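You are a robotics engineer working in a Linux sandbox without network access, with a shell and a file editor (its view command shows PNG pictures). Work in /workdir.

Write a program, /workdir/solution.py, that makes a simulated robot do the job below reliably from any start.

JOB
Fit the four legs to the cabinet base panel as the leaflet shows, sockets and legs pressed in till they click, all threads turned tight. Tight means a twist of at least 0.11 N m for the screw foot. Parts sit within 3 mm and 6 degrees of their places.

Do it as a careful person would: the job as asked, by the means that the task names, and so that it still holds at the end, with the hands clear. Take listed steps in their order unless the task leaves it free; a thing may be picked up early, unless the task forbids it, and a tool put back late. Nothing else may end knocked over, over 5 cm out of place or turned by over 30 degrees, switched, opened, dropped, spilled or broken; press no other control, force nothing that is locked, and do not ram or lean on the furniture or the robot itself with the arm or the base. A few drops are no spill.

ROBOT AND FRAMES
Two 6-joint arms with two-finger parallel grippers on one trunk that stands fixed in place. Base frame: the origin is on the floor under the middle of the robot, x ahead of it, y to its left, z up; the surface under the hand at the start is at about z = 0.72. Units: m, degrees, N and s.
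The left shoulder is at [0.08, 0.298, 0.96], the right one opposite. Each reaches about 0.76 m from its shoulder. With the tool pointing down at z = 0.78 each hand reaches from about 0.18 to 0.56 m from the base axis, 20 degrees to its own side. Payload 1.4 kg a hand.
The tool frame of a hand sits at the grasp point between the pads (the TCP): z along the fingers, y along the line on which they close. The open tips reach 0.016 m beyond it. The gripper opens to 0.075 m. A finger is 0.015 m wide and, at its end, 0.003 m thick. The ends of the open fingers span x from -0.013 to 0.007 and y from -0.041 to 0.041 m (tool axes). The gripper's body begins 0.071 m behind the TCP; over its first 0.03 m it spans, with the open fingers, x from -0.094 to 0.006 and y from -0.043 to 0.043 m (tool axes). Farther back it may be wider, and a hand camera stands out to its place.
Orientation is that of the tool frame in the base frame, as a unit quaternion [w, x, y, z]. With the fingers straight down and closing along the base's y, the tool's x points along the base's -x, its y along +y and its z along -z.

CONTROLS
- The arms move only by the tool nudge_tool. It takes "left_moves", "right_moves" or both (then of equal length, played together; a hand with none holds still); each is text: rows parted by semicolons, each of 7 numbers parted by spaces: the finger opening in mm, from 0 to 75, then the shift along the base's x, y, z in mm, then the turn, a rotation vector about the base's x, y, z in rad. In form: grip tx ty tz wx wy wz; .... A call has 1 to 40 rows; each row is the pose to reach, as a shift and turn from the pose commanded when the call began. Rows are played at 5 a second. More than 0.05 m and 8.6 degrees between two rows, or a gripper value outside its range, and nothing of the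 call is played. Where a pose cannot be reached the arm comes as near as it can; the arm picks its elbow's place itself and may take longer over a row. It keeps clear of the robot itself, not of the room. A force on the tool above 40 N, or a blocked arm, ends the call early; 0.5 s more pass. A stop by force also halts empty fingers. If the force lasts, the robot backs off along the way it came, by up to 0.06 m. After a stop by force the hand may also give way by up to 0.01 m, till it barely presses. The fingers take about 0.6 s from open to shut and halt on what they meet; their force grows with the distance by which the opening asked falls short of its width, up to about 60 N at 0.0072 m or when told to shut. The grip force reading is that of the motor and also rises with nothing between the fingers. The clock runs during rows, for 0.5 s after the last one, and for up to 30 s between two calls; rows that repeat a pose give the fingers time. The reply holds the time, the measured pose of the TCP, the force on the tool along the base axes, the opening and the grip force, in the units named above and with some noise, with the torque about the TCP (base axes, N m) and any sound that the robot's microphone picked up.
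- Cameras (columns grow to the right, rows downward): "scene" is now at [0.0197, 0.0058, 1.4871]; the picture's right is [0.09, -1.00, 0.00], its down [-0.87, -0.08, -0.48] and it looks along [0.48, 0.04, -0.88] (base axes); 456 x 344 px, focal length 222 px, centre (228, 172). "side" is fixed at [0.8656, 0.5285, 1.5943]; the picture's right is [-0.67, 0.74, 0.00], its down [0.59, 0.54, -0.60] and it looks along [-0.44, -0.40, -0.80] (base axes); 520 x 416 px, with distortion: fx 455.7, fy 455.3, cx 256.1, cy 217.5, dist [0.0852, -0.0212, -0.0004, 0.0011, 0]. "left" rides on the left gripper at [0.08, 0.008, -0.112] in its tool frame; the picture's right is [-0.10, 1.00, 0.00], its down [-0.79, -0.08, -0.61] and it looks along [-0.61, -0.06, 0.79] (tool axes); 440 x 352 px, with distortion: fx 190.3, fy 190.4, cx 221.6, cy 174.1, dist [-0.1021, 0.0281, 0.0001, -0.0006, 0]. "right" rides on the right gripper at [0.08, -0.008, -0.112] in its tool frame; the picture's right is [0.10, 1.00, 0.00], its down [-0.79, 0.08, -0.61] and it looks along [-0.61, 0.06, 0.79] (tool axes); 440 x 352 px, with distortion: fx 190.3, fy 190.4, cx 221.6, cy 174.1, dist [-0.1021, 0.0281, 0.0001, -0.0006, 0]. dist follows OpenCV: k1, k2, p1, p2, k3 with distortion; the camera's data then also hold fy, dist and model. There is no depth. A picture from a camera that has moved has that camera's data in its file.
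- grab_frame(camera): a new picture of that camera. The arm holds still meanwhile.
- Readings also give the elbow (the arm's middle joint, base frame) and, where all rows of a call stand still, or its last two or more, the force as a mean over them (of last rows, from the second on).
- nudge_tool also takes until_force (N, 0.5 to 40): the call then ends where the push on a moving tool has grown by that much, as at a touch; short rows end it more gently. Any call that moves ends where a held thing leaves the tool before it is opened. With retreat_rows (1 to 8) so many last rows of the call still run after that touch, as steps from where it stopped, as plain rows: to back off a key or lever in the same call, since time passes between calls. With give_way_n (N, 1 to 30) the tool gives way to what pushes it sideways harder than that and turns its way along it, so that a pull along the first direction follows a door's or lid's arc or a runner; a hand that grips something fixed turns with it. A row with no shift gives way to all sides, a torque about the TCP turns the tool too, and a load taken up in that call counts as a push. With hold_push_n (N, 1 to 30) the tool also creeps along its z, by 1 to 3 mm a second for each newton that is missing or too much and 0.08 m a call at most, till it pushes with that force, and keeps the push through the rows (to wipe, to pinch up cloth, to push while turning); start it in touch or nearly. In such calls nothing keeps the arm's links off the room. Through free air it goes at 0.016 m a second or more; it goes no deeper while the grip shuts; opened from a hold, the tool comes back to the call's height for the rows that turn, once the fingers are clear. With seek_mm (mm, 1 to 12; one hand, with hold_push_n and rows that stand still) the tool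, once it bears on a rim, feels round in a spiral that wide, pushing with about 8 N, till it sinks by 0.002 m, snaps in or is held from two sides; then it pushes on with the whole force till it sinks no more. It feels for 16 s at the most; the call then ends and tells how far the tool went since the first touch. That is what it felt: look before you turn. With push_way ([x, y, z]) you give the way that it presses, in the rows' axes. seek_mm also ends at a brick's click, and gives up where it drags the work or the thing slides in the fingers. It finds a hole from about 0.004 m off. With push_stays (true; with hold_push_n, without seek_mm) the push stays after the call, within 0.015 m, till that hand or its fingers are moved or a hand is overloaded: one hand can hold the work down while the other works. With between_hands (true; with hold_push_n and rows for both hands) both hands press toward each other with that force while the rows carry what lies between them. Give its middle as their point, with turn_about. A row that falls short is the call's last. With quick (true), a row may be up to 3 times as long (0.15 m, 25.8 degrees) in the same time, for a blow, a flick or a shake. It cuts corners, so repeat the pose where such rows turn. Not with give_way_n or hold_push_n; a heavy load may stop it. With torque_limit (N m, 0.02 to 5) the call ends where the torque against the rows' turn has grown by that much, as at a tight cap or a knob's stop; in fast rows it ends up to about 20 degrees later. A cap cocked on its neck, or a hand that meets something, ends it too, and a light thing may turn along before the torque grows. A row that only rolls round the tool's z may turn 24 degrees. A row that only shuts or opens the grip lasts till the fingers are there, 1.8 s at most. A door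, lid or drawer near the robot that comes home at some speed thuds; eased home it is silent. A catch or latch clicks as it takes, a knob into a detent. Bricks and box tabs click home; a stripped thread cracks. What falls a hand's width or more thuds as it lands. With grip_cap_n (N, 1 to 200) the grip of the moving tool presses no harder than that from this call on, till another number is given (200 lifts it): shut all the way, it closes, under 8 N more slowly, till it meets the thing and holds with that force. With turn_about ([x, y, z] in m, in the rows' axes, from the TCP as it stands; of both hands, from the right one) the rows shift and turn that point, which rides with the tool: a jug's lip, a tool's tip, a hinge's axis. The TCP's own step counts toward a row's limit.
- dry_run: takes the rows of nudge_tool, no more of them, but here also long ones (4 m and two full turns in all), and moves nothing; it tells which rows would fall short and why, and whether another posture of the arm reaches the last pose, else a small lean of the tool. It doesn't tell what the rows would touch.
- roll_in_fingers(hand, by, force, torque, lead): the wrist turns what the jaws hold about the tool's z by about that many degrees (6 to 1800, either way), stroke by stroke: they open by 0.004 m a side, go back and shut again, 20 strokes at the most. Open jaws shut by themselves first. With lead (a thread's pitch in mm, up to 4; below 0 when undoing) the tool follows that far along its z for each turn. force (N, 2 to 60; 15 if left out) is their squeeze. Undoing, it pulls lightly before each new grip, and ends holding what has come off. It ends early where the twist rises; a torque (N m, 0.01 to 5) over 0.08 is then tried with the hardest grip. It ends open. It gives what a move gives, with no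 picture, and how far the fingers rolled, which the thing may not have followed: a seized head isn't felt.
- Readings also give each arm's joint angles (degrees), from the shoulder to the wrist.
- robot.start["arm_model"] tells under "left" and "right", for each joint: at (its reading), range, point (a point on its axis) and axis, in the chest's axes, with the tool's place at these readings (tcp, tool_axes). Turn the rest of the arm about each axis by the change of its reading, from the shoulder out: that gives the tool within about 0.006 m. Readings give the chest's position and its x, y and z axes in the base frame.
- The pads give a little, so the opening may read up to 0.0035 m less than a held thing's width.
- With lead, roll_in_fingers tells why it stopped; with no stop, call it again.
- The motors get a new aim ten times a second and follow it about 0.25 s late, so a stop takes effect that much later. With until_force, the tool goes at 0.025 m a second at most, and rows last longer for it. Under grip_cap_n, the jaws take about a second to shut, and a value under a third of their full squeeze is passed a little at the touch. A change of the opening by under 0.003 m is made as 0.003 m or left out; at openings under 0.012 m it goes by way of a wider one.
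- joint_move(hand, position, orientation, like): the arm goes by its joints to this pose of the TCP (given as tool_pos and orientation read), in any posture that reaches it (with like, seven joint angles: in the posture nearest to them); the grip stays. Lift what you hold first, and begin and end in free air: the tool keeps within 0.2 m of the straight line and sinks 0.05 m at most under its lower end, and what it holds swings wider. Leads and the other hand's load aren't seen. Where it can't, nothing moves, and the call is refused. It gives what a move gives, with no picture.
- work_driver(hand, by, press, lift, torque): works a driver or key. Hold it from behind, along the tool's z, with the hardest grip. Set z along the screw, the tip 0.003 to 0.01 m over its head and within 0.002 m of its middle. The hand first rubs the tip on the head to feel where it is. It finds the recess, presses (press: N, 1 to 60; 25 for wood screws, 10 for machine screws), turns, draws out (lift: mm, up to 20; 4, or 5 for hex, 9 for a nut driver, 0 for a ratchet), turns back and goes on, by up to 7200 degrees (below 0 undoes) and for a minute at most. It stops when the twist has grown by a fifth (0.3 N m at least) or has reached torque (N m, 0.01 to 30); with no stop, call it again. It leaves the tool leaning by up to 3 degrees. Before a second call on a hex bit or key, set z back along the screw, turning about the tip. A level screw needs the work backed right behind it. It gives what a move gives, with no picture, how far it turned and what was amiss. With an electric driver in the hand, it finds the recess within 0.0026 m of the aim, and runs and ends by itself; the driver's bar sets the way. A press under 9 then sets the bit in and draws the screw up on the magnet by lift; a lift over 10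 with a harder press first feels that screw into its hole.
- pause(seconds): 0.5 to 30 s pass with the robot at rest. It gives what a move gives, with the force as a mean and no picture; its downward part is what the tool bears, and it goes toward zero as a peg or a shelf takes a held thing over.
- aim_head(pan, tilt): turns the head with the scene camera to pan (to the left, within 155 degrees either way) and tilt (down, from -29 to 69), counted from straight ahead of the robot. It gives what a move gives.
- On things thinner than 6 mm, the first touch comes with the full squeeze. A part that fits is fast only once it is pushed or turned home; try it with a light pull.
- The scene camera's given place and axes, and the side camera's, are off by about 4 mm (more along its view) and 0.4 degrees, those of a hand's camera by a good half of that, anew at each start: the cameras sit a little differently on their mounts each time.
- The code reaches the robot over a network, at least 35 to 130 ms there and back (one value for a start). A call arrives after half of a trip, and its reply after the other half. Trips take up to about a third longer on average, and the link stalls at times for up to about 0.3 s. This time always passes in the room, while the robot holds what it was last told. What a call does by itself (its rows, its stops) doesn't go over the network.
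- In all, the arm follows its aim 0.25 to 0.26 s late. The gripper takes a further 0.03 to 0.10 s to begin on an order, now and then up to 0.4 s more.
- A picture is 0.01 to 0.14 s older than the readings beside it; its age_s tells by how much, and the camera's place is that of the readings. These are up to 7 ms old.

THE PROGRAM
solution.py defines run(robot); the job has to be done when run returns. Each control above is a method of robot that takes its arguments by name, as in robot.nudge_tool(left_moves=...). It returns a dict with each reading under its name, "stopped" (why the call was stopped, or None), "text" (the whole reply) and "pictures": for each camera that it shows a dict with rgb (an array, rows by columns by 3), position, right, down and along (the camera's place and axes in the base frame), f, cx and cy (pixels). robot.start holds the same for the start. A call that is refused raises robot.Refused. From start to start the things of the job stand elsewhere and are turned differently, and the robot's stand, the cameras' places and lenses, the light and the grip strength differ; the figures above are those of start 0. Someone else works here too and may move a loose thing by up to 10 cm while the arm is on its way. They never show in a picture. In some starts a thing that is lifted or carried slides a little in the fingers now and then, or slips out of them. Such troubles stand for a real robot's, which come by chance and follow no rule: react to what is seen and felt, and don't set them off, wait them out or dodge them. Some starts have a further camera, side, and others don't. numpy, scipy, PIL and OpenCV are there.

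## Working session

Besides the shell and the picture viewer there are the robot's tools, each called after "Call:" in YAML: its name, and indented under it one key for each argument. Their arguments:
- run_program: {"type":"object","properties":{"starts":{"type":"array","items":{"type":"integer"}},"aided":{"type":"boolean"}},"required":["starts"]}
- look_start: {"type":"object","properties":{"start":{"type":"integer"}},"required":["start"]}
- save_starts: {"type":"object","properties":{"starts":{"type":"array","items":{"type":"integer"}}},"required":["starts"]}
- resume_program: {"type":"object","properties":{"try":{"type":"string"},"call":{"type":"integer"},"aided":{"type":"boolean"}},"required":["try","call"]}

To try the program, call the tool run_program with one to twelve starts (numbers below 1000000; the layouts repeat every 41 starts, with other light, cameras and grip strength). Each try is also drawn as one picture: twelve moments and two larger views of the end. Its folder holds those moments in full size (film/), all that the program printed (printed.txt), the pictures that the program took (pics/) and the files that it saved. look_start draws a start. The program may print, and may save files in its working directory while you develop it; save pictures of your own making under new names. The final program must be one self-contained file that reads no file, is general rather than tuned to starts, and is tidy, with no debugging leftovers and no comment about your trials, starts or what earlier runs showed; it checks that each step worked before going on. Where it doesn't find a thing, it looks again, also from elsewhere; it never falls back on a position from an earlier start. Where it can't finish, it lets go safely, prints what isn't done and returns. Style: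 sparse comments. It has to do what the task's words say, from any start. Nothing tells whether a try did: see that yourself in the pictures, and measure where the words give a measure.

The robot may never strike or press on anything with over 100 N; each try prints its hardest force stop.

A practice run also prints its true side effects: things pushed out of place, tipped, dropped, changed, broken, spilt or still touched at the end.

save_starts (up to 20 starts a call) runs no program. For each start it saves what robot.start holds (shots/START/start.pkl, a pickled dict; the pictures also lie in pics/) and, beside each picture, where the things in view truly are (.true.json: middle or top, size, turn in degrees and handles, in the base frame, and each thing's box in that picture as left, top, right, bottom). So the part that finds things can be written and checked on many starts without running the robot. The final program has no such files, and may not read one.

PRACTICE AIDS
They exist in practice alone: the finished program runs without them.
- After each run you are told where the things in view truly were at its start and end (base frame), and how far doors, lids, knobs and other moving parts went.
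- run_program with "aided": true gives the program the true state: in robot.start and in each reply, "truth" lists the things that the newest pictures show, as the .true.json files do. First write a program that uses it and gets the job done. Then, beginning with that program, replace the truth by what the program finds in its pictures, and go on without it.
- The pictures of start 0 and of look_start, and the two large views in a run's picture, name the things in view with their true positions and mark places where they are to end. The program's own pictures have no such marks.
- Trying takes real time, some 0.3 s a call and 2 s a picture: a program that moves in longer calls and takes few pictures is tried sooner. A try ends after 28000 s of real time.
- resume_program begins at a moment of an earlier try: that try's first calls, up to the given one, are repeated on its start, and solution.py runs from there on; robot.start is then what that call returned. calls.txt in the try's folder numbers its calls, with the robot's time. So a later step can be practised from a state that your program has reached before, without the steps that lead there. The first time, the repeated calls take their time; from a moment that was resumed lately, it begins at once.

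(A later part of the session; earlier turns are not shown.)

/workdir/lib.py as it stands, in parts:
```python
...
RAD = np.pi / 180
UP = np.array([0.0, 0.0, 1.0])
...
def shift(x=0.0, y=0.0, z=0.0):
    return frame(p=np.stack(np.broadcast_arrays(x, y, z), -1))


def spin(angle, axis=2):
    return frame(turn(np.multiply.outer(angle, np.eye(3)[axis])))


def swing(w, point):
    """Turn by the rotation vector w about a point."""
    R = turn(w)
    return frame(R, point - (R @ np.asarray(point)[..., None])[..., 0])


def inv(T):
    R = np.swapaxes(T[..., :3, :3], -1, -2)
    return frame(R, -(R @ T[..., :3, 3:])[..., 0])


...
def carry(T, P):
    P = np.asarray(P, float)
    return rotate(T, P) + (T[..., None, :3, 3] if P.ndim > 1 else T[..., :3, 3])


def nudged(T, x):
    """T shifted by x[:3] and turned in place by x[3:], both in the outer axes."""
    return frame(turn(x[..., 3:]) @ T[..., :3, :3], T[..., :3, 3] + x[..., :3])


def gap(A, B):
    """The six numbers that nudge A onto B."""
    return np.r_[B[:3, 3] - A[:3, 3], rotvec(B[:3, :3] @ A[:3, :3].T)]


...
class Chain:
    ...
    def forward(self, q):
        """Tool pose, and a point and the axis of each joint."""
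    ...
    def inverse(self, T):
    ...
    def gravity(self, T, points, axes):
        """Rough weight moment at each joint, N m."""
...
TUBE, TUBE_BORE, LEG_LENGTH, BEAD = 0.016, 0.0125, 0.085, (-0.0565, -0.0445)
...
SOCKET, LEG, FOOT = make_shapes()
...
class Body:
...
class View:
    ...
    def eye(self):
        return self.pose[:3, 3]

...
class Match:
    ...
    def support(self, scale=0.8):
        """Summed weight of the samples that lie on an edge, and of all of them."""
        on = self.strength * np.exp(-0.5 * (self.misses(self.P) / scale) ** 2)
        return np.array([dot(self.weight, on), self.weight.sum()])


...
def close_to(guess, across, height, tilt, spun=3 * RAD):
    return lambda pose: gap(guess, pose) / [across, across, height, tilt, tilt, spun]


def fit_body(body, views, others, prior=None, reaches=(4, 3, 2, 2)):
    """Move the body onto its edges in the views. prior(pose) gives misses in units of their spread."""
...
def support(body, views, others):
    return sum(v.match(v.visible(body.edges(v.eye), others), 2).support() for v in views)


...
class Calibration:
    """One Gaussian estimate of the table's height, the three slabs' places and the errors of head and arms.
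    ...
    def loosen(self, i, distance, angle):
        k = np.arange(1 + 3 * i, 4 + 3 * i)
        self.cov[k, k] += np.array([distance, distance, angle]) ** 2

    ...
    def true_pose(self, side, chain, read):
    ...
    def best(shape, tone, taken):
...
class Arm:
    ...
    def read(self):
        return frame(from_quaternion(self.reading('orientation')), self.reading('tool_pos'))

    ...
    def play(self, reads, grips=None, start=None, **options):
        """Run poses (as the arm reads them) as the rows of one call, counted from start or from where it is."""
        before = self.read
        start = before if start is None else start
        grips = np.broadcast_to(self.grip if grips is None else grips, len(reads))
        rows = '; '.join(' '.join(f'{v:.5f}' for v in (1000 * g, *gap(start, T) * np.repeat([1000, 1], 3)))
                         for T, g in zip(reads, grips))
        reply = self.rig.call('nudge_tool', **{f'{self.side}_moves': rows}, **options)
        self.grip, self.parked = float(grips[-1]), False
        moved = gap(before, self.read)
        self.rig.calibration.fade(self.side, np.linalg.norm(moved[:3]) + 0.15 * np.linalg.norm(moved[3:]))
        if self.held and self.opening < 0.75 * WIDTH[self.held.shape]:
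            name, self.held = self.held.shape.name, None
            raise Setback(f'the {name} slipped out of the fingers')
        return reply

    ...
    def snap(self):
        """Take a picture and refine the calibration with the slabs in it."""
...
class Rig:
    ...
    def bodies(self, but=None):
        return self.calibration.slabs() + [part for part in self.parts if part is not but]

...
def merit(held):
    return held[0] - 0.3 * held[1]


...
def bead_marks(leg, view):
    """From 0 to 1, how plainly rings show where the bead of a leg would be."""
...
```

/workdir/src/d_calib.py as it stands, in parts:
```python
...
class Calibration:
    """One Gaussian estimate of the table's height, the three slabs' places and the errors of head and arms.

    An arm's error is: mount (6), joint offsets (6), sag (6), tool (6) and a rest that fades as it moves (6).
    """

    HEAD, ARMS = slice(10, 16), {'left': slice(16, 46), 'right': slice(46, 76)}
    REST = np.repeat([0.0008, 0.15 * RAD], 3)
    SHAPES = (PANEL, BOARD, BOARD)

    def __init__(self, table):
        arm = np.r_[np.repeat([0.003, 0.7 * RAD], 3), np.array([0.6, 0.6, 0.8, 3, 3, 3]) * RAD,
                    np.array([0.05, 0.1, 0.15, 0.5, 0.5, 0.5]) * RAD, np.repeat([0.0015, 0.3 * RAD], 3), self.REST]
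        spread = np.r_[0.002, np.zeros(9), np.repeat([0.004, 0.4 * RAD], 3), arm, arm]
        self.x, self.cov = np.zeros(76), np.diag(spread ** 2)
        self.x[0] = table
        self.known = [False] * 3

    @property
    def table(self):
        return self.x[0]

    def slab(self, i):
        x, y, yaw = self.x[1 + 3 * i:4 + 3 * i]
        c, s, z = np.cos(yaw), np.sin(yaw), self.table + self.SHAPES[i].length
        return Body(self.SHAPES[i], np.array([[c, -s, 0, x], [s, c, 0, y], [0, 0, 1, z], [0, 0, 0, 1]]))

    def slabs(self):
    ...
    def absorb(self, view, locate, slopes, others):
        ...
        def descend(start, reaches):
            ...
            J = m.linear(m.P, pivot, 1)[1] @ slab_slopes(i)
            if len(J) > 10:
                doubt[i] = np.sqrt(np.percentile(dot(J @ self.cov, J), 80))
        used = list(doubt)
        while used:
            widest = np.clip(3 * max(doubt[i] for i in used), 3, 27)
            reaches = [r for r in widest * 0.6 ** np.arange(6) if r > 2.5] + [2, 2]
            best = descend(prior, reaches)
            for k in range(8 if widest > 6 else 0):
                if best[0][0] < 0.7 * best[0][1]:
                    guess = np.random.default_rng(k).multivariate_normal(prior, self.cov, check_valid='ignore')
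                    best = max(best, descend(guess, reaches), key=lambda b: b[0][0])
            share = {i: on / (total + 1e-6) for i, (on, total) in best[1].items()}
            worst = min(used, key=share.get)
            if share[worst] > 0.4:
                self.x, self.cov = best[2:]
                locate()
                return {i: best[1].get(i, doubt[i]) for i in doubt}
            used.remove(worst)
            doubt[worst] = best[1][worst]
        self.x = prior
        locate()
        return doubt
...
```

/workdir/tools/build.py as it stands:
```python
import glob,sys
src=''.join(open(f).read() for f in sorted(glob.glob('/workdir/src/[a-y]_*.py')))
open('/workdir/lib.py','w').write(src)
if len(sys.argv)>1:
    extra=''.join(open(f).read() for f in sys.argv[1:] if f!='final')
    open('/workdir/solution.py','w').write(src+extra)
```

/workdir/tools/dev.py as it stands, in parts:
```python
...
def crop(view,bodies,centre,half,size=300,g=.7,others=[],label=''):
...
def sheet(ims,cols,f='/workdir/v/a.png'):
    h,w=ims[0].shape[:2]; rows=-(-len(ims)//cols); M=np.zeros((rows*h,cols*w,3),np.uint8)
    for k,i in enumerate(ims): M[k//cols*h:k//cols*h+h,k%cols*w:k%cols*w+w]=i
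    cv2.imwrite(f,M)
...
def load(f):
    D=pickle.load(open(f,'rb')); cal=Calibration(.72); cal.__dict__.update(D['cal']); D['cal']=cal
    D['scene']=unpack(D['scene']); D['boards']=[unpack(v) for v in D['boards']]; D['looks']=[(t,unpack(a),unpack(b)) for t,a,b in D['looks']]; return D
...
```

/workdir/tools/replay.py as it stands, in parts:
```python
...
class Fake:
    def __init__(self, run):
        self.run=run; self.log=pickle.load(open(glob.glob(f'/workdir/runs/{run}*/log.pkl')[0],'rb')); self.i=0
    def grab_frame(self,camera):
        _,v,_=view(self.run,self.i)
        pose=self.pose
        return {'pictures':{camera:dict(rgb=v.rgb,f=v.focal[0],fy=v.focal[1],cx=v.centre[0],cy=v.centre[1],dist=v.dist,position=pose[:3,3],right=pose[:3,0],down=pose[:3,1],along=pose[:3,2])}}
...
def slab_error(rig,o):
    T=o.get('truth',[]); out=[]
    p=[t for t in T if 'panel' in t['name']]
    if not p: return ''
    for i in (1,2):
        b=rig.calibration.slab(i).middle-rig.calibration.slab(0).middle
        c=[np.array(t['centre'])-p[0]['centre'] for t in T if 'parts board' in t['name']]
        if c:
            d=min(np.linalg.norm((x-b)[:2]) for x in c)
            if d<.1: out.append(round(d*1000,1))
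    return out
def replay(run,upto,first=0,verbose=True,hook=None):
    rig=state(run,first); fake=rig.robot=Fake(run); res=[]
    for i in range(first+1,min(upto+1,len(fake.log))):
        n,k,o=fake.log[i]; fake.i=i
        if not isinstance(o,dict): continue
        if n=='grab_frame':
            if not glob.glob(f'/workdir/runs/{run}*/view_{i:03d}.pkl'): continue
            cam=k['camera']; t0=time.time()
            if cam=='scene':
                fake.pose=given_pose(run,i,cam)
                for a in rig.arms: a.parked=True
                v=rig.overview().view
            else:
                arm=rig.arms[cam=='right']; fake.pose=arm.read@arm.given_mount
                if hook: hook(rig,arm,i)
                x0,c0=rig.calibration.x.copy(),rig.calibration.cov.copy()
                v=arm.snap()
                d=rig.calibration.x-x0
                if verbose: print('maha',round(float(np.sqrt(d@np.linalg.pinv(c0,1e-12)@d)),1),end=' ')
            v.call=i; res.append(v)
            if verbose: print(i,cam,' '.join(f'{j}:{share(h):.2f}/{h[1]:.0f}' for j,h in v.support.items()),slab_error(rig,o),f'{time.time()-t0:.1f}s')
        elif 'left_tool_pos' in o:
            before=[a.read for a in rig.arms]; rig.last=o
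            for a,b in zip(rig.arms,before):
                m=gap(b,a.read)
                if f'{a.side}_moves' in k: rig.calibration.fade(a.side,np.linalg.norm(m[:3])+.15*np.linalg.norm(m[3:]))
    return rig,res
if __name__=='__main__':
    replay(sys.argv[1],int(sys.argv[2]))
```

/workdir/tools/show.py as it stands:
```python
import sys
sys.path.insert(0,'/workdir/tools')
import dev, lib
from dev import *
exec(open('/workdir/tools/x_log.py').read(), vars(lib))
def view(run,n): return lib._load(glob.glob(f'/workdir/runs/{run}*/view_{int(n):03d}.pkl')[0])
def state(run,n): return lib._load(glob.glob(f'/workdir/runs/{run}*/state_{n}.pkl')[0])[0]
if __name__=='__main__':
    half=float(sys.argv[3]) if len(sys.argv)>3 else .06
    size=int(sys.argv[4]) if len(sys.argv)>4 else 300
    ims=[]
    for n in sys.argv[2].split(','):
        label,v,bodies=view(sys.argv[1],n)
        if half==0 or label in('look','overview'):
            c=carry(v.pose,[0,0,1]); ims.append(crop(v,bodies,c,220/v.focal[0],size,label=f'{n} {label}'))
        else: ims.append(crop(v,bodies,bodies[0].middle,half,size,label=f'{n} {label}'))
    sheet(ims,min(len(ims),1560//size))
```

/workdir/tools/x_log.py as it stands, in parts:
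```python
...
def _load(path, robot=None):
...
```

View /workdir/v/a.png

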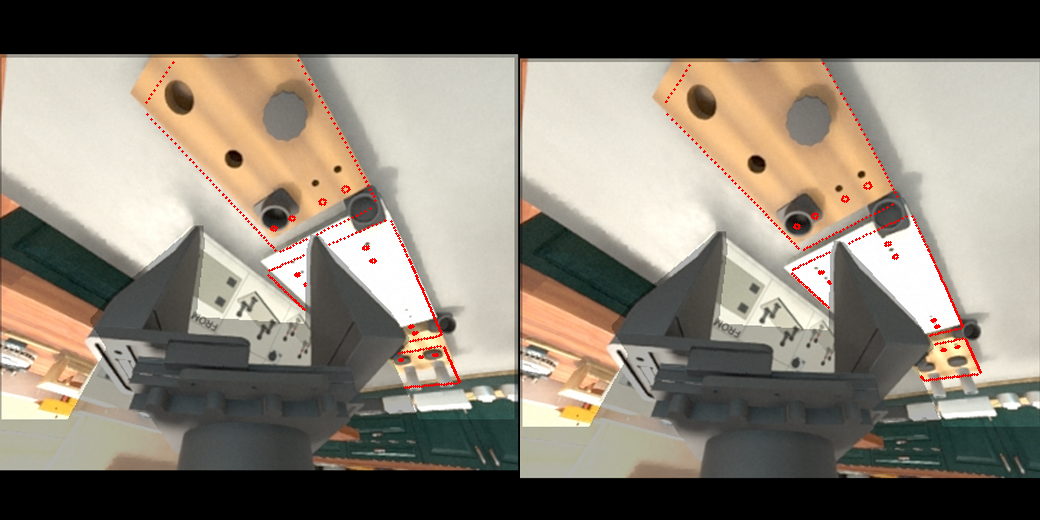

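```bash
cd /workdir; cat > tools/t23.py <<'E'
from replay import *
run,side,upto=sys.argv[1],sys.argv[2],int(sys.argv[3])
rig=state(run,0); fake=rig.robot=Fake(run); arm=rig.arms[side=='right']
T={}
for n,k,o in fake.log[:upto]:
    if isinstance(o,dict):
        for t in o.get('truth',[]):
            if 'panel' in t['name']: T.setdefault(0,t)
            if 'parts board' in t['name']: T.setdefault(1 if t['centre'][1]>0 else 2,t)
out=[]; rng=np.random.default_rng(0)
print('mount fix',gap(arm.given_mount,arm.mount)*1000)
for i in range(1,upto):
    n,k,o=fake.log[i]; fake.i=i
    if isinstance(o,dict) and 'left_tool_pos' in o: rig.last=o
    if n=='grab_frame' and k['camera']==side:
        fake.pose=arm.read@arm.given_mount; best=None
        for tr in range(14):
            cal=rig.calibration=Calibration(.72); cal.cov[0,0]=1e-10
            for j,t in T.items(): cal.x[1+3*j:4+3*j]=[*t['centre'][:2],t['yaw']*RAD]; cal.known[j]=True; cal.loosen(j,.0004,.3*RAD)
            if tr: cal.x=rng.multivariate_normal(cal.x,cal.cov*.7,check_valid='ignore')
            v=arm.snap(); h=sum(v.support.values()) if v.support else np.array([0,1])
            if best is None or h[0]>best[0][0]: best=(h,v.tool)
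            if h[0]/h[1]>.75: break
        q=arm.chain.inverse(arm.read)
        print(i,(q/RAD).round(),f'{best[0][0]/best[0][1]:.2f}/{best[0][1]:.0f}',(gap(arm.read,best[1])*np.repeat([1000,1/RAD],3)).round(1))
        if best[0][0]/best[0][1]>.7: out.append((i,arm.read,best[1],best[0]))
pickle.dump(out,open(f'/tmp/poses_{run}_{side}.pkl','wb'))
E
cd tools; python3 t23.py 018_start70 right 75
```

```text
mount fix [-0.19  2.53 -0.34  0.    0.    0.  ]
11 [ 21.  22.  90.  52. -18. -41.] 0.84/233 [ -6.4  -9.6 -19.   -1.3   4.6  -2.4]
13 [-12.  34.  70.  59.   3. -60.] 0.83/406 [ -7.6  10.4 -15.6   3.1   6.1  -2.7]
14 [-12.  34.  70.  59.   3. -60.] 0.84/406 [ -7.1  10.3 -15.4   3.1   6.3  -2.7]
15 [-12.  34.  70.  59.   3. -60.] 0.84/406 [ -7.1  10.4 -15.4   3.1   6.3  -2.7]
17 [  4.  28.  95.  46.  11. -57.] 0.69/198 [ -8.8   0.2 -14.8  -0.3   5.8  -2.7]
19 [  3.  31.  90.  49. -11.  44.] 0.82/256 [-3.5 -0.5 -9.8  1.1  5.8 -2.3]
27 [-31.  45.  69.  61. -12.  12.] 0.78/75 [  2.9  14.3 -25.7   3.   -0.5  -2.9]
29 [-43.  46.  67.  66.  11. -45.] 0.85/322 [ 9.  27.2 -2.7  5.8  6.  -2.6]
31 [-34.  49.  60.  57.   8. -65.] 0.80/391 [  1.6  22.6 -13.2   5.5   6.3  -2.8]
33 [-41.  47.  66.  53.  -4.  60.] 0.89/47 [  1.6  23.9 -19.7   4.7   0.3  -0.7]
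35 [-46.  46.  66.  47.  18. -60.] 0.76/296 [  8.1  28.5 -13.6   6.8   5.   -2.4]
37 [-10.  50.  66.  27.  17. -22.] 0.86/92 [-19.9   6.5  -8.9   2.    5.8  -3.5]
39 [  2.  51.  62.  34. -24.  39.] 0.76/73 [ -7.2  -0.4 -19.6   0.6   2.3  -3. ]
41 [-9. 48. 63. 52.  1. 35.] 0.79/205 [-10.1   9.5  -9.8   2.3   4.4  -2. ]
43 [ -1.  43.  70.  56.  10. -78.] 0.76/210 [-12.5   2.6  -9.6  -0.    6.2  -3. ]
45 [-24.  44.  71.  49.   6. -71.] 0.82/382 [ -1.8  18.3 -13.6   4.3   6.4  -2.5]
47 [-33.  45.  68.  52.  -6.  53.] 0.76/68 [ -3.7  20.4 -17.8   5.2   0.4  -2.1]
49 [-39.  39.  80.  38.  15.  -8.] 0.61/155 [  6.1  24.1 -16.7   6.6   4.3  -1.4]
53 [-4. 35. 85. 50. 10. -6.] 0.88/389 [-3.   4.9 -4.8  1.6  7.7 -2.6]
55 [ -1.  34.  85.  62. -12.  87.] 0.79/223 [-3.5 -0.8 -6.5  0.6  4.6 -2.5]
57 [-18.  47.  71.  76.  14.  96.] 0.81/210 [-3.2  7.3 -0.7  3.2  3.7 -2.6]
59 [-40.  30.  93.  51. -12.  77.] 0.56/45 [ 3.4 24.7 -5.1  4.9  1.2 -0.3]
61 [-44.  35.  86.  46.   9. -16.] 0.77/195 [ 7.9 30.5 -7.1  5.9  4.6 -2.7]
63 [-29.  51.  58.  55.  -6. -47.] 0.75/230 [-2.8 22.4 -8.8  3.9  4.7 -2.9]
65 [-33.  36.  85.  41. -20.  52.] 0.71/55 [  3.5  15.2 -20.5   5.1   2.1  -0.4]
67 [ -6.  59.  43.  51. -11.  50.] 0.70/106 [-29.    8.5 -38.2   3.    8.7  -2. ]
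69 [-11.  48.  67.  27.  19. -23.] 0.87/95 [-22.4   5.1  -5.7   2.3   6.1  -3.4]
71 [-7. 57. 51. 29.  4. -8.] 0.98/26 [-18.1   6.8 -22.5   3.1   5.2  -2.4]
73 [-7. 58. 50. 31.  4. -7.] 0.98/25 [-15.4   6.7 -19.3   3.1   4.4  -2.2]
```

```bash
cd /workdir/tools; cat > t24.py <<'E'
from replay import *
from scipy.optimize import least_squares
def fit(run,side,scale=None,show=True):
    rig=state(run,0); arm=rig.arms[side=='right']; D=[d for d in pickle.load(open(f'/tmp/poses_{run}_{side}.pkl','rb')) if d[3][1]>150]
    cal=Calibration(.72); k=cal.ARMS[side]; sd=np.sqrt(np.diag(cal.cov))[k][:24].copy()
    if scale is not None: sd=sd*scale
    def res(e):
        cal.x[k.start:k.start+24]=e*sd
        return np.array([gap(cal.true_pose(side,arm.chain,r)@arm.mount,t@arm.mount)/np.repeat([.0015,.3*RAD],3) for _,r,t,_ in D])
    o=least_squares(lambda e:np.r_[res(e).ravel(),e],np.zeros(24),loss='soft_l1',f_scale=3)
    e=o.x*sd; r=res(o.x)
    print(run,side,len(D),'rms',(np.sqrt((r**2).mean(0))*np.repeat([1.5,.3],3)).round(1))
    print('  mount',(e[:3]*1000).round(1),(e[3:6]/RAD).round(1),'joints',(e[6:12]/RAD).round(1),'sag',(e[12:18]/RAD).round(2),'tool',(e[18:21]*1000).round(1),(e[21:]/RAD).round(1))
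if __name__=='__main__':
    for sc in (1,4): fit(sys.argv[1],sys.argv[2],sc)
E
python3 t24.py 018_start70 right; python3 t23.py 018_start70 left 400 > /dev/null; python3 t24.py 018_start70 left
```

```text
018_start70 right 16 rms [4.3 1.9 2.7 0.5 0.8 0.2]
  mount [24.6 -5.4 -4.1] [ 0.5 -0.3  0.4] joints [0.3 0.  0.9 4.1 0.  3.5] sag [-0.   -0.14  0.48  0.12 -0.28 -0.01] tool [-1.7  1.3  1.3] [-0.3  0.5 -0. ]
018_start70 right 16 rms [4.2 1.8 2.6 0.5 0.8 0.2]
  mount [ 26.7  -5.6 -10.4] [ 0.7 -0.3  0.4] joints [ 0.3  0.2 -1.9  4.8 -0.2  3.5] sag [ 0.   -0.23  1.   -0.63 -0.9  -0.28] tool [-2.   1.2 -0.3] [-0.4  0.5 -0. ]
018_start70 left 20 rms [0.8 0.5 0.7 0.1 0.2 0.1]
  mount [-5.9  0.3  2.8] [-0.  -0.   0.4] joints [ 0.3 -0.2 -0.  -1.7 -1.5 -0.8] sag [-0.    0.03  0.05  0.19  0.49 -0.03] tool [-0.3 -0.3 -1.4] [0.1 0.1 0. ]
018_start70 left 20 rms [0.7 0.5 0.6 0.1 0.2 0.2]
  mount [-6.6  0.1  5. ] [-0.2 -0.3  0.4] joints [ 0.3  0.2 -0.4 -2.  -1.5 -0.8] sag [-0.    0.04  0.13  0.08  1.52 -0.31] tool [-0.2 -0.5 -1.2] [0.2 0.1 0. ]
```

```bash
cd /workdir/tools; python3 t23.py 018_start70 right 420 > /dev/null; cat > t25.py <<'E'
from replay import *
run,side=sys.argv[1:3]
rig=state(run,0); arm=rig.arms[side=='right']; D=[d for d in pickle.load(open(f'/tmp/poses_{run}_{side}.pkl','rb')) if d[3][1]>200 and d[3][0]/d[3][1]>.78]
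rows=[]
for i,r,t,h in D:
    q=arm.chain.inverse(r); out=np.array([np.cos(q[0]),np.sin(q[0]),0]); B=np.array([out,np.cross(UP,out),UP])
    _,pts,ax=arm.chain.forward(q)
    w=carry(inv(r),pts[4]); f=carry(inv(r),pts[3])
    g=gap(r,t); rows.append(np.r_[i,q/RAD,B@(carry(t,w)-pts[4])*1000,B@g[3:]/RAD])
rows=np.array(rows); rows=rows[np.argsort(rows[:,1])]
for r in rows[::max(1,len(rows)//28)]: print(r[:7].round().astype(int),'wrist',r[7:10].round(1),'rot',r[10:].round(1))
E
python3 t25.py 018_start70 right
```

```text
[178 -47  46  67  45  18 -48] wrist [  8.   23.7 -12.2] rot [ 1.4  8.6 -2.4]
[214 -44  45  69  62  13 -47] wrist [11.2 22.3 -8.1] rot [ 0.2  8.3 -3.1]
[ 29 -43  46  67  66  11 -45] wrist [12.3 23.8 -8.3] rot [ 0.2  8.3 -2.6]
[236 -41  27  97  40   9 -43] wrist [11.7 22.9 -8.9] rot [ 0.9  8.2 -2.8]
[ 31 -34  49  60  57   8 -65] wrist [ 14.3  17.1 -11.3] rot [ 1.   8.3 -2.8]
[139 -33  49  61  53   7 -35] wrist [ 12.8  15.7 -10. ] rot [ 1.2  7.9 -2.7]
[204 -32  51  58  54   7 -35] wrist [ 12.4  15.8 -11.5] rot [ 1.3  8.1 -2.7]
[244 -28  48  63  52   7 -46] wrist [ 13.5  14.2 -10.1] rot [ 1.3  7.8 -2.6]
[170 -27  48  64  51   7 -59] wrist [ 15.3  14.2 -10.7] rot [ 1.3  8.1 -2.6]
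[232 -25  51  59  63  12 -43] wrist [15.5 12.3 -9.3] rot [ 0.7  8.4 -2.8]
[ 45 -24  44  71  49   6 -71] wrist [ 14.4  12.9 -10.5] rot [ 1.3  7.6 -2.5]
[ 57 -18  47  71  76  14  96] wrist [ 1.9 -0.4 -6.3] rot [ 1.9  4.5 -2.6]
[226 -16  17 112  33   4 -64] wrist [18.3  7.3 -9.2] rot [ 1.3  8.  -2.9]
[192 -13  26  99  44  11 -16] wrist [18.5  5.6 -7.4] rot [ 0.9  8.  -2.7]
[ 15 -12  34  70  59   3 -60] wrist [ 12.1   4.5 -12.6] rot [ 1.7  6.8 -2.7]
[ 14 -12  34  70  59   3 -60] wrist [ 12.2   4.4 -12.6] rot [ 1.7  6.8 -2.7]
[ 13 -12  34  70  59   3 -60] wrist [ 11.2   4.2 -12.8] rot [ 1.7  6.6 -2.7]
[118 -12  24  91  46   3 -90] wrist [  5.5   9.8 -15.1] rot [ 1.2  5.6 -2.4]
[119 -12  24  91  46   3 -90] wrist [  5.7   9.8 -15.1] rot [ 1.2  5.6 -2.4]
[41 -9 48 63 52  1 35] wrist [ 1.5  3.5 -9.9] rot [ 1.6  4.7 -2. ]
[206  -8  35  85  48  11 -26] wrist [18.7  3.4 -9.5] rot [ 1.   8.1 -2.5]
[260  -6  58  47  49  15 -67] wrist [  8.7   3.6 -11.7] rot [ 1.5  8.  -2.3]
[53 -4 35 85 50 10 -6] wrist [18.3  0.5 -8.8] rot [ 1.   7.8 -2.6]
[ 55  -1  34  85  62 -12  87] wrist [ 9.8 -2.9 -7.7] rot [ 0.5  4.6 -2.5]
[ 19   3  31  90  49 -11  44] wrist [ 13.7  -4.8 -10.8] rot [ 1.4  5.8 -2.3]
[ 85   4  41  66  52  20 -86] wrist [ 9.3 -1.4 -8.9] rot [ 0.8  7.4 -2.5]
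[ 84   4  41  66  52  20 -86] wrist [ 9.4 -1.5 -8.9] rot [ 0.8  7.5 -2.6]
[262   6  53  54  44  10 -55] wrist [ 2.2 -3.5 -9.8] rot [ 1.7  6.3 -2.5]
[123   7  32  89  47 -12  18] wrist [ 15.   -5.3 -10.9] rot [ 1.   6.  -2.7]
[116   8  26  75  61  -2 -25] wrist [ 17.2  -7.5 -11.4] rot [ 1.6  7.2 -2.5]
[115   8  26  75  61  -2 -25] wrist [ 16.9  -7.7 -11.9] rot [ 1.7  7.1 -2.5]
[ 87  19  20  88  56   7 -87] wrist [  6.9 -11.4 -12.2] rot [ 1.   6.5 -2.8]
[ 11  21  22  90  52 -18 -41] wrist [  6.6  -7.7 -18.3] rot [ 0.4  4.8 -2.4]
[ 81  25  30  78  44 -10 -54] wrist [  2.9  -7.2 -15.6] rot [ 0.9  5.1 -2.6]
[ 82  25  30  78  44 -10 -54] wrist [  3.1  -8.  -15.1] rot [ 1.   5.2 -2.6]
[ 89  36  45  73  59 -37 -11] wrist [  8.8 -22.7  -5.8] rot [ 1.   5.2 -2.1]
[ 90  36  45  73  59 -37 -11] wrist [  9.2 -23.2  -5.9] rot [ 1.   5.2 -2.1]
[102  51  26  86  46 -19 -44] wrist [  5.3 -19.9 -14.3] rot [ 1.   6.1 -2.5]
[103  51  26  86  46 -19 -44] wrist [  5.3 -19.5 -14.9] rot [ 0.9  6.1 -2.5]
[ 93  51  48  62  49 -35 -75] wrist [  1.9 -19.9 -12.9] rot [ 0.4  5.3 -2.1]
[ 92  51  48  62  49 -35 -75] wrist [  1.3 -18.8 -14. ] rot [ 0.2  5.2 -2.1]
```

```bash
cd /workdir/tools; sed -i 's/cal=rig.calibration=Calibration(.72); cal.cov\[0,0\]=1e-10/cal=rig.calibration=Calibration(.72); cal.cov[0,0]=1e-10; kk=cal.ARMS[side].start+np.arange(3); cal.cov[kk,kk]=.015**2/; s/for tr in range(14)/for tr in range(10)/' t23.py; sed -i 's/^for i in range(1,upto):/for i in range(1,min(upto,len(fake.log))):/; s/    if n==.grab_frame. and k\[.camera.\]==side:/    if n=="grab_frame" and k["camera"]==side and not arm.rig.last[side+"_grasp_force"]>3:/' t23.py
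cat > /tmp/all.sh <<'E'
for r in "$@"; do for s in left right; do python3 t23.py $r $s 260 >/dev/null 2>&1; python3 -c "
from t24 import *
sc=np.ones(24); sc[:3]=7
fit('$r','$s',sc)"; done; done
E
export OMP_NUM_THREADS=1; (bash /tmp/all.sh 018_start70 018_start55 018_start75 018_start76 > /tmp/o1 2>&1 &  bash /tmp/all.sh 018_start65 018_start77 016_start23 016_start33 015_start0 > /tmp/o2 2>&1; wait); cat /tmp/o1 /tmp/o2
```

```text
018_start70 left 10 rms [0.4 0.4 0.9 0.1 0.2 0.1]
  mount [-7.7 -0.7  2.4] [0.2 0.2 0.6] joints [ 0.4 -0.2 -0.2 -1.4 -1.7 -0.6] sag [ 0.    0.01  0.02  0.39  0.18 -0.02] tool [-0.7 -0.2 -0.1] [ 0.  0. -0.]
018_start70 right 60 rms [2.3 1.  1.3 0.2 0.4 0.2]
  mount [30.7 -2.4 -8.3] [ 0.4 -0.1  0.1] joints [ 0.1 -1.3 -0.4  7.1  0.3  2.9] sag [ 0.    0.05  0.25  0.21  0.78 -0.01] tool [-0.7  0.5  1.2] [-0.3  0.5  0. ]
018_start55 left 18 rms [1.2 1.  0.8 0.1 0.2 0.1]
  mount [-14.2   1.4  -0.8] [ 0.2 -0.5 -0.1] joints [-0.1 -0.1 -0.1 -3.9 -0.1 -1.2] sag [-0.    0.02  0.1   0.43  0.47 -0.01] tool [-0.7  0.  -1. ] [ 0.1 -0.2 -0. ]
018_start55 right 17 rms [0.9 0.7 0.8 0.2 0.2 0.2]
  mount [-1.1 -0.3  4.8] [-0.3 -0.7 -0.2] joints [-0.2  0.4  0.3 -1.4  1.6 -0.9] sag [0.   0.03 0.11 0.31 0.28 0.02] tool [-0.2 -0.2 -0.6] [-0.2  0.2 -0. ]
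018_start75 left 6 rms [0.9 0.9 0.6 0.1 0.2 0.2]
  mount [ 9.8 -4.5 -4.1] [ 0.5 -0.3 -0.1] joints [-0.1 -0.2  0.4  1.9  1.7  0.8] sag [ 0.   -0.05  0.09  0.34  0.19 -0.02] tool [-0.1 -0.4 -0.1] [-0.1 -0.   0. ]
018_start75 right 10 rms [1.7 0.8 1.7 0.4 0.4 0.2]
  mount [14.  -3.9 -0.3] [-0.2 -1.1 -0.1] joints [-0.   0.3  0.6  2.5  1.2  3.9] sag [ 0.    0.05  0.07  1.36 -0.   -0.  ] tool [-0.1 -0.5  1.7] [-0.1 -0.1  0.1]
018_start76 left 16 rms [1.5 0.7 1.2 0.2 0.2 0.2]
  mount [-13.3  -0.8   3.4] [-0.2 -0.6 -0.2] joints [-0.1  0.4 -0.2 -3.6  1.5 -1.1] sag [-0.    0.02  0.06  0.67  0.54  0.03] tool [-0.8 -0.1  0.3] [ 0.3 -0.1 -0. ]
018_start76 right 18 rms [1.  0.9 1.2 0.1 0.2 0.1]
  mount [-0.4  0.8  1.5] [-0.1 -0.4  0.1] joints [ 0.1 -0.1 -0.1 -0.3 -0.8 -0. ] sag [ 0.    0.02  0.06  0.42  0.2  -0.09] tool [-0.9  0.1  1.3] [-0.2 -0.1 -0. ]
018_start65 left 9 rms [0.6 0.8 0.8 0.1 0.1 0.2]
  mount [10.2  0.1 -0. ] [ 0.5 -0.4  0.1] joints [ 0.1  0.   0.3  1.9 -0.  -2.5] sag [0.   0.01 0.09 0.32 0.14 0.01] tool [-0.2 -0.2 -0. ] [ 0.3 -0.1 -0. ]
018_start65 right 8 rms [0.6 0.8 0.4 0.1 0.2 0.1]
  mount [0.6 1.1 3.1] [-0.  -0.1  0. ] joints [ 0.   0.1  0.1 -0.6  0.  -1.7] sag [-0.    0.01  0.08  0.43  0.04 -0.  ] tool [-0.5 -0.8 -0.4] [-0.2  0.2  0. ]
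018_start77 left 8 rms [0.4 0.6 0.4 0.1 0.1 0.1]
  mount [15.2  0.6 -2.2] [ 0.2 -0.3  0.4] joints [ 0.3  0.1 -0.   3.6 -1.4 -1.3] sag [-0.    0.02  0.04  0.37  0.02 -0.02] tool [-0.7 -0.3  0. ] [-0.1 -0.  -0. ]
018_start77 right 8 rms [0.8 0.7 0.9 0.1 0.1 0.1]
  mount [15.6 -2.  -2. ] [-0.3 -1.  -0. ] joints [-0.   0.3  0.1  3.3  1.1 -1.3] sag [ 0.    0.05  0.06  0.18  0.18 -0.01] tool [0.3 0.3 0. ] [-0.3 -0.1 -0. ]
016_start23 left 17 rms [0.9 0.5 0.5 0.1 0.2 0.1]
  mount [ 6.1 -0.3  1.9] [-0.1 -0.3 -0.2] joints [-0.2  0.5 -0.2  1.1  1.4 -2.2] sag [ 0.    0.    0.09  0.29  0.03 -0.05] tool [-0.6 -0.2  0.3] [ 0.   0.1 -0. ]
016_start23 right 15 rms [0.7 0.6 0.6 0.1 0.1 0.1]
  mount [3.5 0.5 2.9] [ 0.3 -0.5 -0.1] joints [-0.1  0.4  0.3  0.1  0.6 -1.2] sag [0.   0.   0.06 0.69 0.01 0.01] tool [-0.  -0.5  0.4] [ 0.1 -0.   0. ]
016_start33 left 9 rms [1.5 0.9 0.9 0.1 0.2 0.1]
  mount [-22.3  -4.7   4.3] [-0.   0.5  0. ] joints [ 0.  -0.  -0.9 -4.   1.4  0.8] sag [-0.    0.01 -0.04  0.5   0.21 -0.06] tool [-0.1  0.  -0.4] [ 0.1 -0.1  0. ]
016_start33 right 9 rms [3.4 1.6 1.  0.2 0.2 0.6]
  mount [ 6.6  2.9 -2.5] [ 0.4 -0.5  0.1] joints [ 0.1  0.3  0.1  2.  -1.6 -0.6] sag [-0.    0.01  0.03 -0.16  0.19  0.01] tool [-2.   0.6  0.1] [-0.3 -0.3 -0. ]
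015_start0 left 8 rms [1.1 0.6 0.8 0.1 0.3 0.4]
  mount [-12.3  -7.3   5.9] [-0.2  0.2 -0.1] joints [-0.   0.2 -0.3 -2.7  1.9  2.4] sag [-0.    0.02 -0.03  0.47  0.02  0.02] tool [0.3 0.6 0.1] [-0.  -0.2  0. ]
015_start0 right 7 rms [0.5 0.6 0.2 0.1 0.1 0.1]
  mount [-10.1  -4.4   1.1] [ 0.2 -0.2  0.4] joints [ 0.3  0.   0.2 -2.8 -0.7  3.6] sag [-0.    0.    0.03 -0.01  0.1   0.  ] tool [-0.5  0.1 -0.1] [-0.3  0.1  0. ]
```

```bash
cd /workdir/tools; cat > t26.py <<'E'
from replay import *
from scipy.optimize import least_squares
def go(run,side,mode):
    rig=state(run,0); arm=rig.arms[side=='right']; ch=arm.chain; log=Fake(run).log
    D=[d for d in pickle.load(open(f'/tmp/poses_{run}_{side}.pkl','rb')) if d[3][1]>150 and d[3][0]/d[3][1]>.76]
    Q=np.array([ch.inverse(d[1]) for d in D]); R=np.array([d[1] for d in D]); Tt=np.array([d[2] for d in D])
    _,P,A=ch.forward(Q); G=ch.gravity(R,P,A)
    dirs=[]
    for d,q in zip(D,Q):
        i=d[0]
        while log[i][0]!='nudge_tool': i-=1
        rows=np.array([r.split() for r in log[i][1][side+'_moves'].split(';')],float) if side+'_moves' in log[i][1] else np.zeros((1,7))
        k=max(0,len(rows)-4); dl=(rows[k]-rows[-1])[1:]/np.repeat([1000,1],3)
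        dirs.append(np.tanh((q-ch.inverse(nudged(d[1],dl)))/(.5*RAD)))
    X={'none':0*Q,'gain':Q-Q.mean(0),'dir':np.array(dirs),'sign':np.tanh(G/.05),'sign2':np.tanh(G/.2)}[mode]
    sd=np.r_[np.repeat([.02,.7*RAD],3),np.array([.6,.6,.8,4,3,3])*RAD,np.array([.05,.1,.15,.5,.5,.5])*RAD,np.repeat([.0015,.3*RAD],3),np.ones(6)*RAD]
    def res(e):
        e=e*sd; L=swing(A*(e[6:12]+e[12:18]*G+e[24:]*X)[...,None],P); T=R@nudged(np.eye(4),e[18:24])
        for i in range(5,-1,-1): T=L[:,i]@T
        T=shift(*e[:3])@swing(e[3:6],ch.base)@T
        return np.array([gap(a@arm.mount,b@arm.mount) for a,b in zip(T,Tt)])/np.repeat([.001,.2*RAD],3)
    o=least_squares(lambda e:np.r_[res(e).ravel(),e],np.zeros(30),loss='soft_l1',f_scale=2)
    r=res(o.x); print(run,side,mode,len(D),'rms',(np.sqrt((r**2).mean(0))*np.repeat([1,.2],3)).round(2),'med',(np.median(abs(r),0)*1.48*np.repeat([1,.2],3)).round(2),'extra',(o.x*sd)[24:]/RAD,'sag',(o.x*sd)[12:18]/RAD)
for run,side in (('018_start70','right'),('018_start76','left'),('018_start76','right')):
    for m in ('none','gain','dir','sign'): go(run,side,m)
E
python3 t26.py
```

```text
018_start70 right none 55 rms [2.32 1.03 1.05 0.16 0.38 0.17] med [1.62 1.11 0.73 0.16 0.36 0.16] extra [0. 0. 0. 0. 0. 0.] sag [0.   0.05 0.25 0.25 1.11 0.04]
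018_start70 right gain 55 rms [1.95 0.92 1.1  0.15 0.37 0.18] med [1.42 0.83 0.85 0.14 0.37 0.17] extra [-0.23 -0.06 -0.86 -1.08 -0.51 -0.07] sag [-0.   -0.03  0.14 -0.15  0.28 -0.48]
018_start70 right dir 55 rms [2.27 1.01 1.05 0.16 0.37 0.16] med [1.39 1.01 0.76 0.14 0.33 0.15] extra [-0.08  0.04 -0.01 -0.02 -0.   -0.04] sag [ 0.    0.04  0.24  0.27  1.1  -0.07]
018_start70 right sign 55 rms [2.33 1.06 1.03 0.14 0.37 0.17] med [1.47 1.   0.86 0.13 0.33 0.16] extra [ 0.   -1.15 -0.47  0.2   0.15  0.04] sag [ 0.    0.07  0.24 -0.17  0.41 -0.06]
018_start76 left none 15 rms [1.52 0.74 1.14 0.14 0.18 0.19] med [0.67 0.65 0.69 0.19 0.1  0.16] extra [0. 0. 0. 0. 0. 0.] sag [-0.    0.02  0.06  0.78  0.8   0.06]
018_start76 left gain 15 rms [1.09 0.68 1.06 0.13 0.18 0.11] med [0.55 0.8  0.73 0.18 0.14 0.14] extra [-0.36 -0.7  -0.32  0.2  -0.37  0.  ] sag [-0.    0.06 -0.05  0.84  0.22 -0.02]
018_start76 left dir 15 rms [1.54 0.52 1.08 0.12 0.16 0.2 ] med [0.71 0.58 0.65 0.09 0.1  0.13] extra [-0.1  -0.   -0.01 -0.02 -0.14 -0.11] sag [-0.    0.02  0.05  0.77  0.53  0.05]
018_start76 left sign 15 rms [1.52 0.72 1.13 0.12 0.17 0.19] med [0.57 0.74 0.67 0.15 0.1  0.16] extra [ 0.    0.64 -0.03  0.2   0.09  0.12] sag [0.   0.01 0.03 0.47 0.56 0.01]
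018_start76 right none 18 rms [0.94 0.85 1.2  0.14 0.25 0.13] med [0.66 0.86 0.91 0.12 0.13 0.16] extra [0. 0. 0. 0. 0. 0.] sag [-0.    0.02  0.07  0.5   0.32 -0.15]
018_start76 right gain 18 rms [0.88 0.77 1.12 0.15 0.24 0.13] med [0.57 0.71 0.78 0.13 0.15 0.14] extra [-0.29 -0.14 -0.16  0.15  0.03 -0.06] sag [ 0.    0.01  0.02  0.53  0.28 -0.18]
018_start76 right dir 18 rms [0.84 0.83 1.19 0.11 0.24 0.13] med [0.52 0.95 0.98 0.13 0.14 0.14] extra [-0.04  0.01  0.   -0.18 -0.2  -0.  ] sag [-0.    0.03  0.07  0.21 -0.03 -0.15]
018_start76 right sign 18 rms [0.96 0.84 1.17 0.14 0.23 0.14] med [0.67 0.82 0.77 0.1  0.14 0.09] extra [-0.   -0.15 -0.1   0.13  0.06 -0.24] sag [ 0.    0.02  0.08  0.12  0.17 -0.  ]
```

```bash
cd /workdir; python3 - <<'E'
p='src/d_calib.py'; s=open(p).read()
a=s.index('    def __init__(self, table):'); b=s.index('    @property\n    def table')
s=s[:a]+'''    def __init__(self, table):
        arm = np.diag(np.r_[np.repeat([0.004, 0.7 * RAD], 3), np.array([0.5, 0.6, 0.7, 3.5, 2.5, 3]) * RAD,
                            np.array([0.03, 0.05, 0.1, 0.3, 0.3, 0.2]) * RAD, np.repeat([0.0015, 0.3 * RAD], 3), self.REST])
        # With the hand pointing down the fingertips read about right, so the mount makes up for the wrist's offsets.
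        arm[:2] += np.array([[0.245, 0, 0], [0, -0.1, -0.045]]) @ arm[9:12]
        self.x, self.cov = np.zeros(76), np.diag(np.r_[0.002, np.zeros(9), np.repeat([0.005, 0.4 * RAD], 3), np.zeros(60)] ** 2)
        for k in self.ARMS.values():
            self.x[k][12:18], self.cov[k, k] = np.array([0, 0.02, 0.07, 0.35, 0.25, 0]) * RAD, arm @ arm.T
        self.x[0] = table
        self.known = [False] * 3

'''+s[b:]
s=s.replace("REST = np.repeat([0.0008, 0.15 * RAD], 3)","REST = np.repeat([0.001, 0.2 * RAD], 3)")
open(p,'w').write(s)
p='tools/replay.py'; s=open(p).read()
s=s.replace("rig=state(run,first); fake=rig.robot=Fake(run); res=[]","rig=state(run,first); fake=rig.robot=Fake(run); res=[]\n    if first==0: rig.calibration=Calibration(.72)")
s=s.replace("out.append(round(d*1000,1))","out.append(round(float(d)*1000,1))")
open(p,'w').write(s)
E
python3 tools/build.py; cd tools; python3 replay.py 018_start70 60; cat > t27.py <<'E'
from replay import *
import re
S={0:[],1:[],2:[],'all':[]}
for run in ('018_start65','018_start77','018_start76','018_start55','016_start23','016_start33'):
    for f in sorted(glob.glob(f'/workdir/runs/{run}/view_*.pkl'))[::2]:
        _,v,_=lib._load(f)
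        for i,h in v.support.items():
            if h[1]>25: S[min(i,1)].append(h[0]/h[1])
        if v.support:
            h=sum(v.support.values()); S['all'].append(h[0]/h[1])
for k in (0,1,'all'): print(k,len(S[k]),np.percentile(S[k],[.5,1,2,5,10,25,50]))
E
python3 t27.py
```

```text
4 scene 0:0.96/251 1:0.83/166 2:0.83/166 [] 4.1s
maha 1.4 6 left 0:0.95/199 1:0.76/79 [1.4] 0.1s
maha 1.4 8 left 0:0.96/105 1:0.79/131 [1.5] 0.0s
maha 2.5 11 right 0:0.90/140 2:0.81/92 [3.1] 0.1s
maha 2.1 13 right 0:0.90/178 1:0.83/97 2:0.87/131 [2.3] 0.1s
maha 0.7 14 right 0:0.93/178 1:0.83/96 2:0.87/131 [2.2] 0.0s
maha 0.5 15 right 0:0.92/178 1:0.84/96 2:0.89/131 [2.2] 0.0s
maha 1.7 17 right 0:0.89/122 2:0.60/80 [2.2] 0.0s
maha 2.0 19 right 0:0.91/113 2:0.82/144 [2.1] 0.0s
maha 1.1 22 left 0:0.93/217 1:0.90/100 2:0.56/138 [1.8] 0.0s
maha 0.7 24 left 0:0.97/103 1:0.79/113 [1.7] 0.0s
maha 1.0 27 right 2:0.80/104 [1.9] 0.0s
maha 2.6 29 right 0:0.84/185 2:0.89/137 [1.8] 0.0s
maha 2.5 31 right 0:0.82/168 1:0.64/100 2:0.97/124 [1.9] 0.0s
maha 1.8 33 right 2:0.99/47 [1.9] 0.0s
maha 1.8 35 right 0:0.75/145 2:0.84/153 [1.8] 0.0s
maha 1.2 37 right 0:0.98/89 2:0.97/21 [1.8] 0.0s
maha 2.2 39 right 0:0.65/14 2:0.82/72 [1.8] 0.0s
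maha 2.0 41 right 0:0.98/70 2:0.77/132 [1.8] 0.0s
maha 1.6 43 right 0:0.85/134 2:0.75/84 [1.7] 0.0s
maha 1.7 45 right 0:0.81/129 1:0.78/111 2:0.89/141 [1.7] 0.0s
maha 0.8 47 right 2:0.84/68 [1.7] 0.0s
maha 1.4 49 right 0:0.95/27 2:0.76/126 [1.7] 0.0s
51 scene 0:0.96/251 1:0.83/166 2:0.84/166 [] 0.1s
maha 2.2 53 right 0:0.94/231 1:0.67/58 2:0.91/99 [2.0] 0.0s
maha 2.0 55 right 0:0.89/85 2:0.83/138 [1.9] 0.0s
maha 1.9 57 right 0:0.86/78 2:0.86/131 [1.9] 0.0s
maha 1.2 59 right 2:0.82/42 [1.7] 0.0s
0 432 [0.42 0.44 0.74 0.76 0.78 0.81 0.85]
1 567 [0.57 0.6  0.65 0.72 0.77 0.85 0.93]
all 526 [0.48 0.71 0.75 0.78 0.81 0.84 0.88]
```

```bash
cd /workdir; python3 - <<'E'
p='src/d_calib.py'; s=open(p).read()
s=s.replace("""            for k in range(8 if widest > 6 else 0):
                if best[0][0] < 0.7 * best[0][1]:
                    guess = np.random.default_rng(k).multivariate_normal(prior, self.cov, check_valid='ignore')
                    best = max(best, descend(guess, reaches), key=lambda b: b[0][0])
            share = {i: on / (total + 1e-6) for i, (on, total) in best[1].items()}
            worst = min(used, key=share.get)
            if share[worst] > 0.4:""","""            for k in range(12 if widest > 6 else 4):
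                if best[0][0] < 0.7 * best[0][1]:
                    guess = np.random.default_rng(k).multivariate_normal(prior, (1 + k % 3) * self.cov, check_valid='ignore')
                    best = max(best, descend(guess, reaches), key=lambda b: b[0][0])
            found = {i: on / (total + 1e-6) for i, (on, total) in best[1].items()}
            worst = min(used, key=found.get)
            if found[worst] > 0.45 and best[0][0] > 0.62 * best[0][1]:""")
open(p,'w').write(s)
E
python3 tools/build.py; cd tools; cat > legs.py <<'E'
"""collect (rig, views, true leg) cases around lying legs"""
from replay import *
def true_legs(log,i,cal):
    for n,k,o in log[i::-1]:
        if isinstance(o,dict) and 'truth' in o:
            return [t for t in o['truth'] if t['name']=='cabinet leg' and t['tilt']>80]
E
python3 - <<'E'
from replay import *
ims=[]
rig=state('018_start55',117); rig.parts=[p for p in rig.parts if not (p.shape is LEG and p.slab is None)]
for a,b in ((25,27),(36,38),(108,110)):
    views=[view('018_start55',n)[1] for n in (a,b)]
    for yaw in (-31,):
        R=spin((yaw+0)*RAD)
        best=None
        for az in np.arange(0,360,30):
          for dx in (-.006,0,.006):
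            leg=Body(LEG,shift(0.338+dx,-0.592,0.737)@spin((az-31)*RAD)@spin(np.pi/2,1)@shift(z=LEG_LENGTH/2))
            h=fit_body(leg,views,rig.bodies(),close_to(leg.pose,.004,.001,.3*RAD,10*RAD))
            m=merit(h)+12*sum(bead_marks(leg,v) for v in views)
            if best is None or m>best[0]: best=(m,leg,h)
        m,leg,h=best
        print(leg.middle*1000,leg.axis,share(h),h,[bead_marks(leg,v) for v in views],[share(support(leg,[v],[])) for v in views])
        if a!=108: ims+=[crop(v,b_,leg.middle,.065,380,g=1) for v in views for b_ in([],[leg])]
sheet(ims,4)
E
```

```text
[ 337.72 -589.55  738.1 ] [ 0.87 -0.5   0.  ] 0.4246569340137356 [ 78.31 184.4 ] [np.float32(1.0), np.float32(1.0)] [np.float64(0.44353888806049463), np.float64(0.4036965539224368)]
[ 337.5  -589.03  737.84] [ 0.85 -0.53  0.  ] 0.4933112776125936 [ 89.81 182.06] [np.float32(1.0), np.float32(1.0)] [np.float64(0.3936463280996067), np.float64(0.6067052325247095)]
[ 337.77 -589.75  737.85] [ 0.85 -0.52 -0.  ] 0.5273917956757574 [ 95.96 181.95] [np.float32(1.0), np.float32(1.0)] [np.float64(0.4763825333491662), np.float64(0.5854410493704812)]
```

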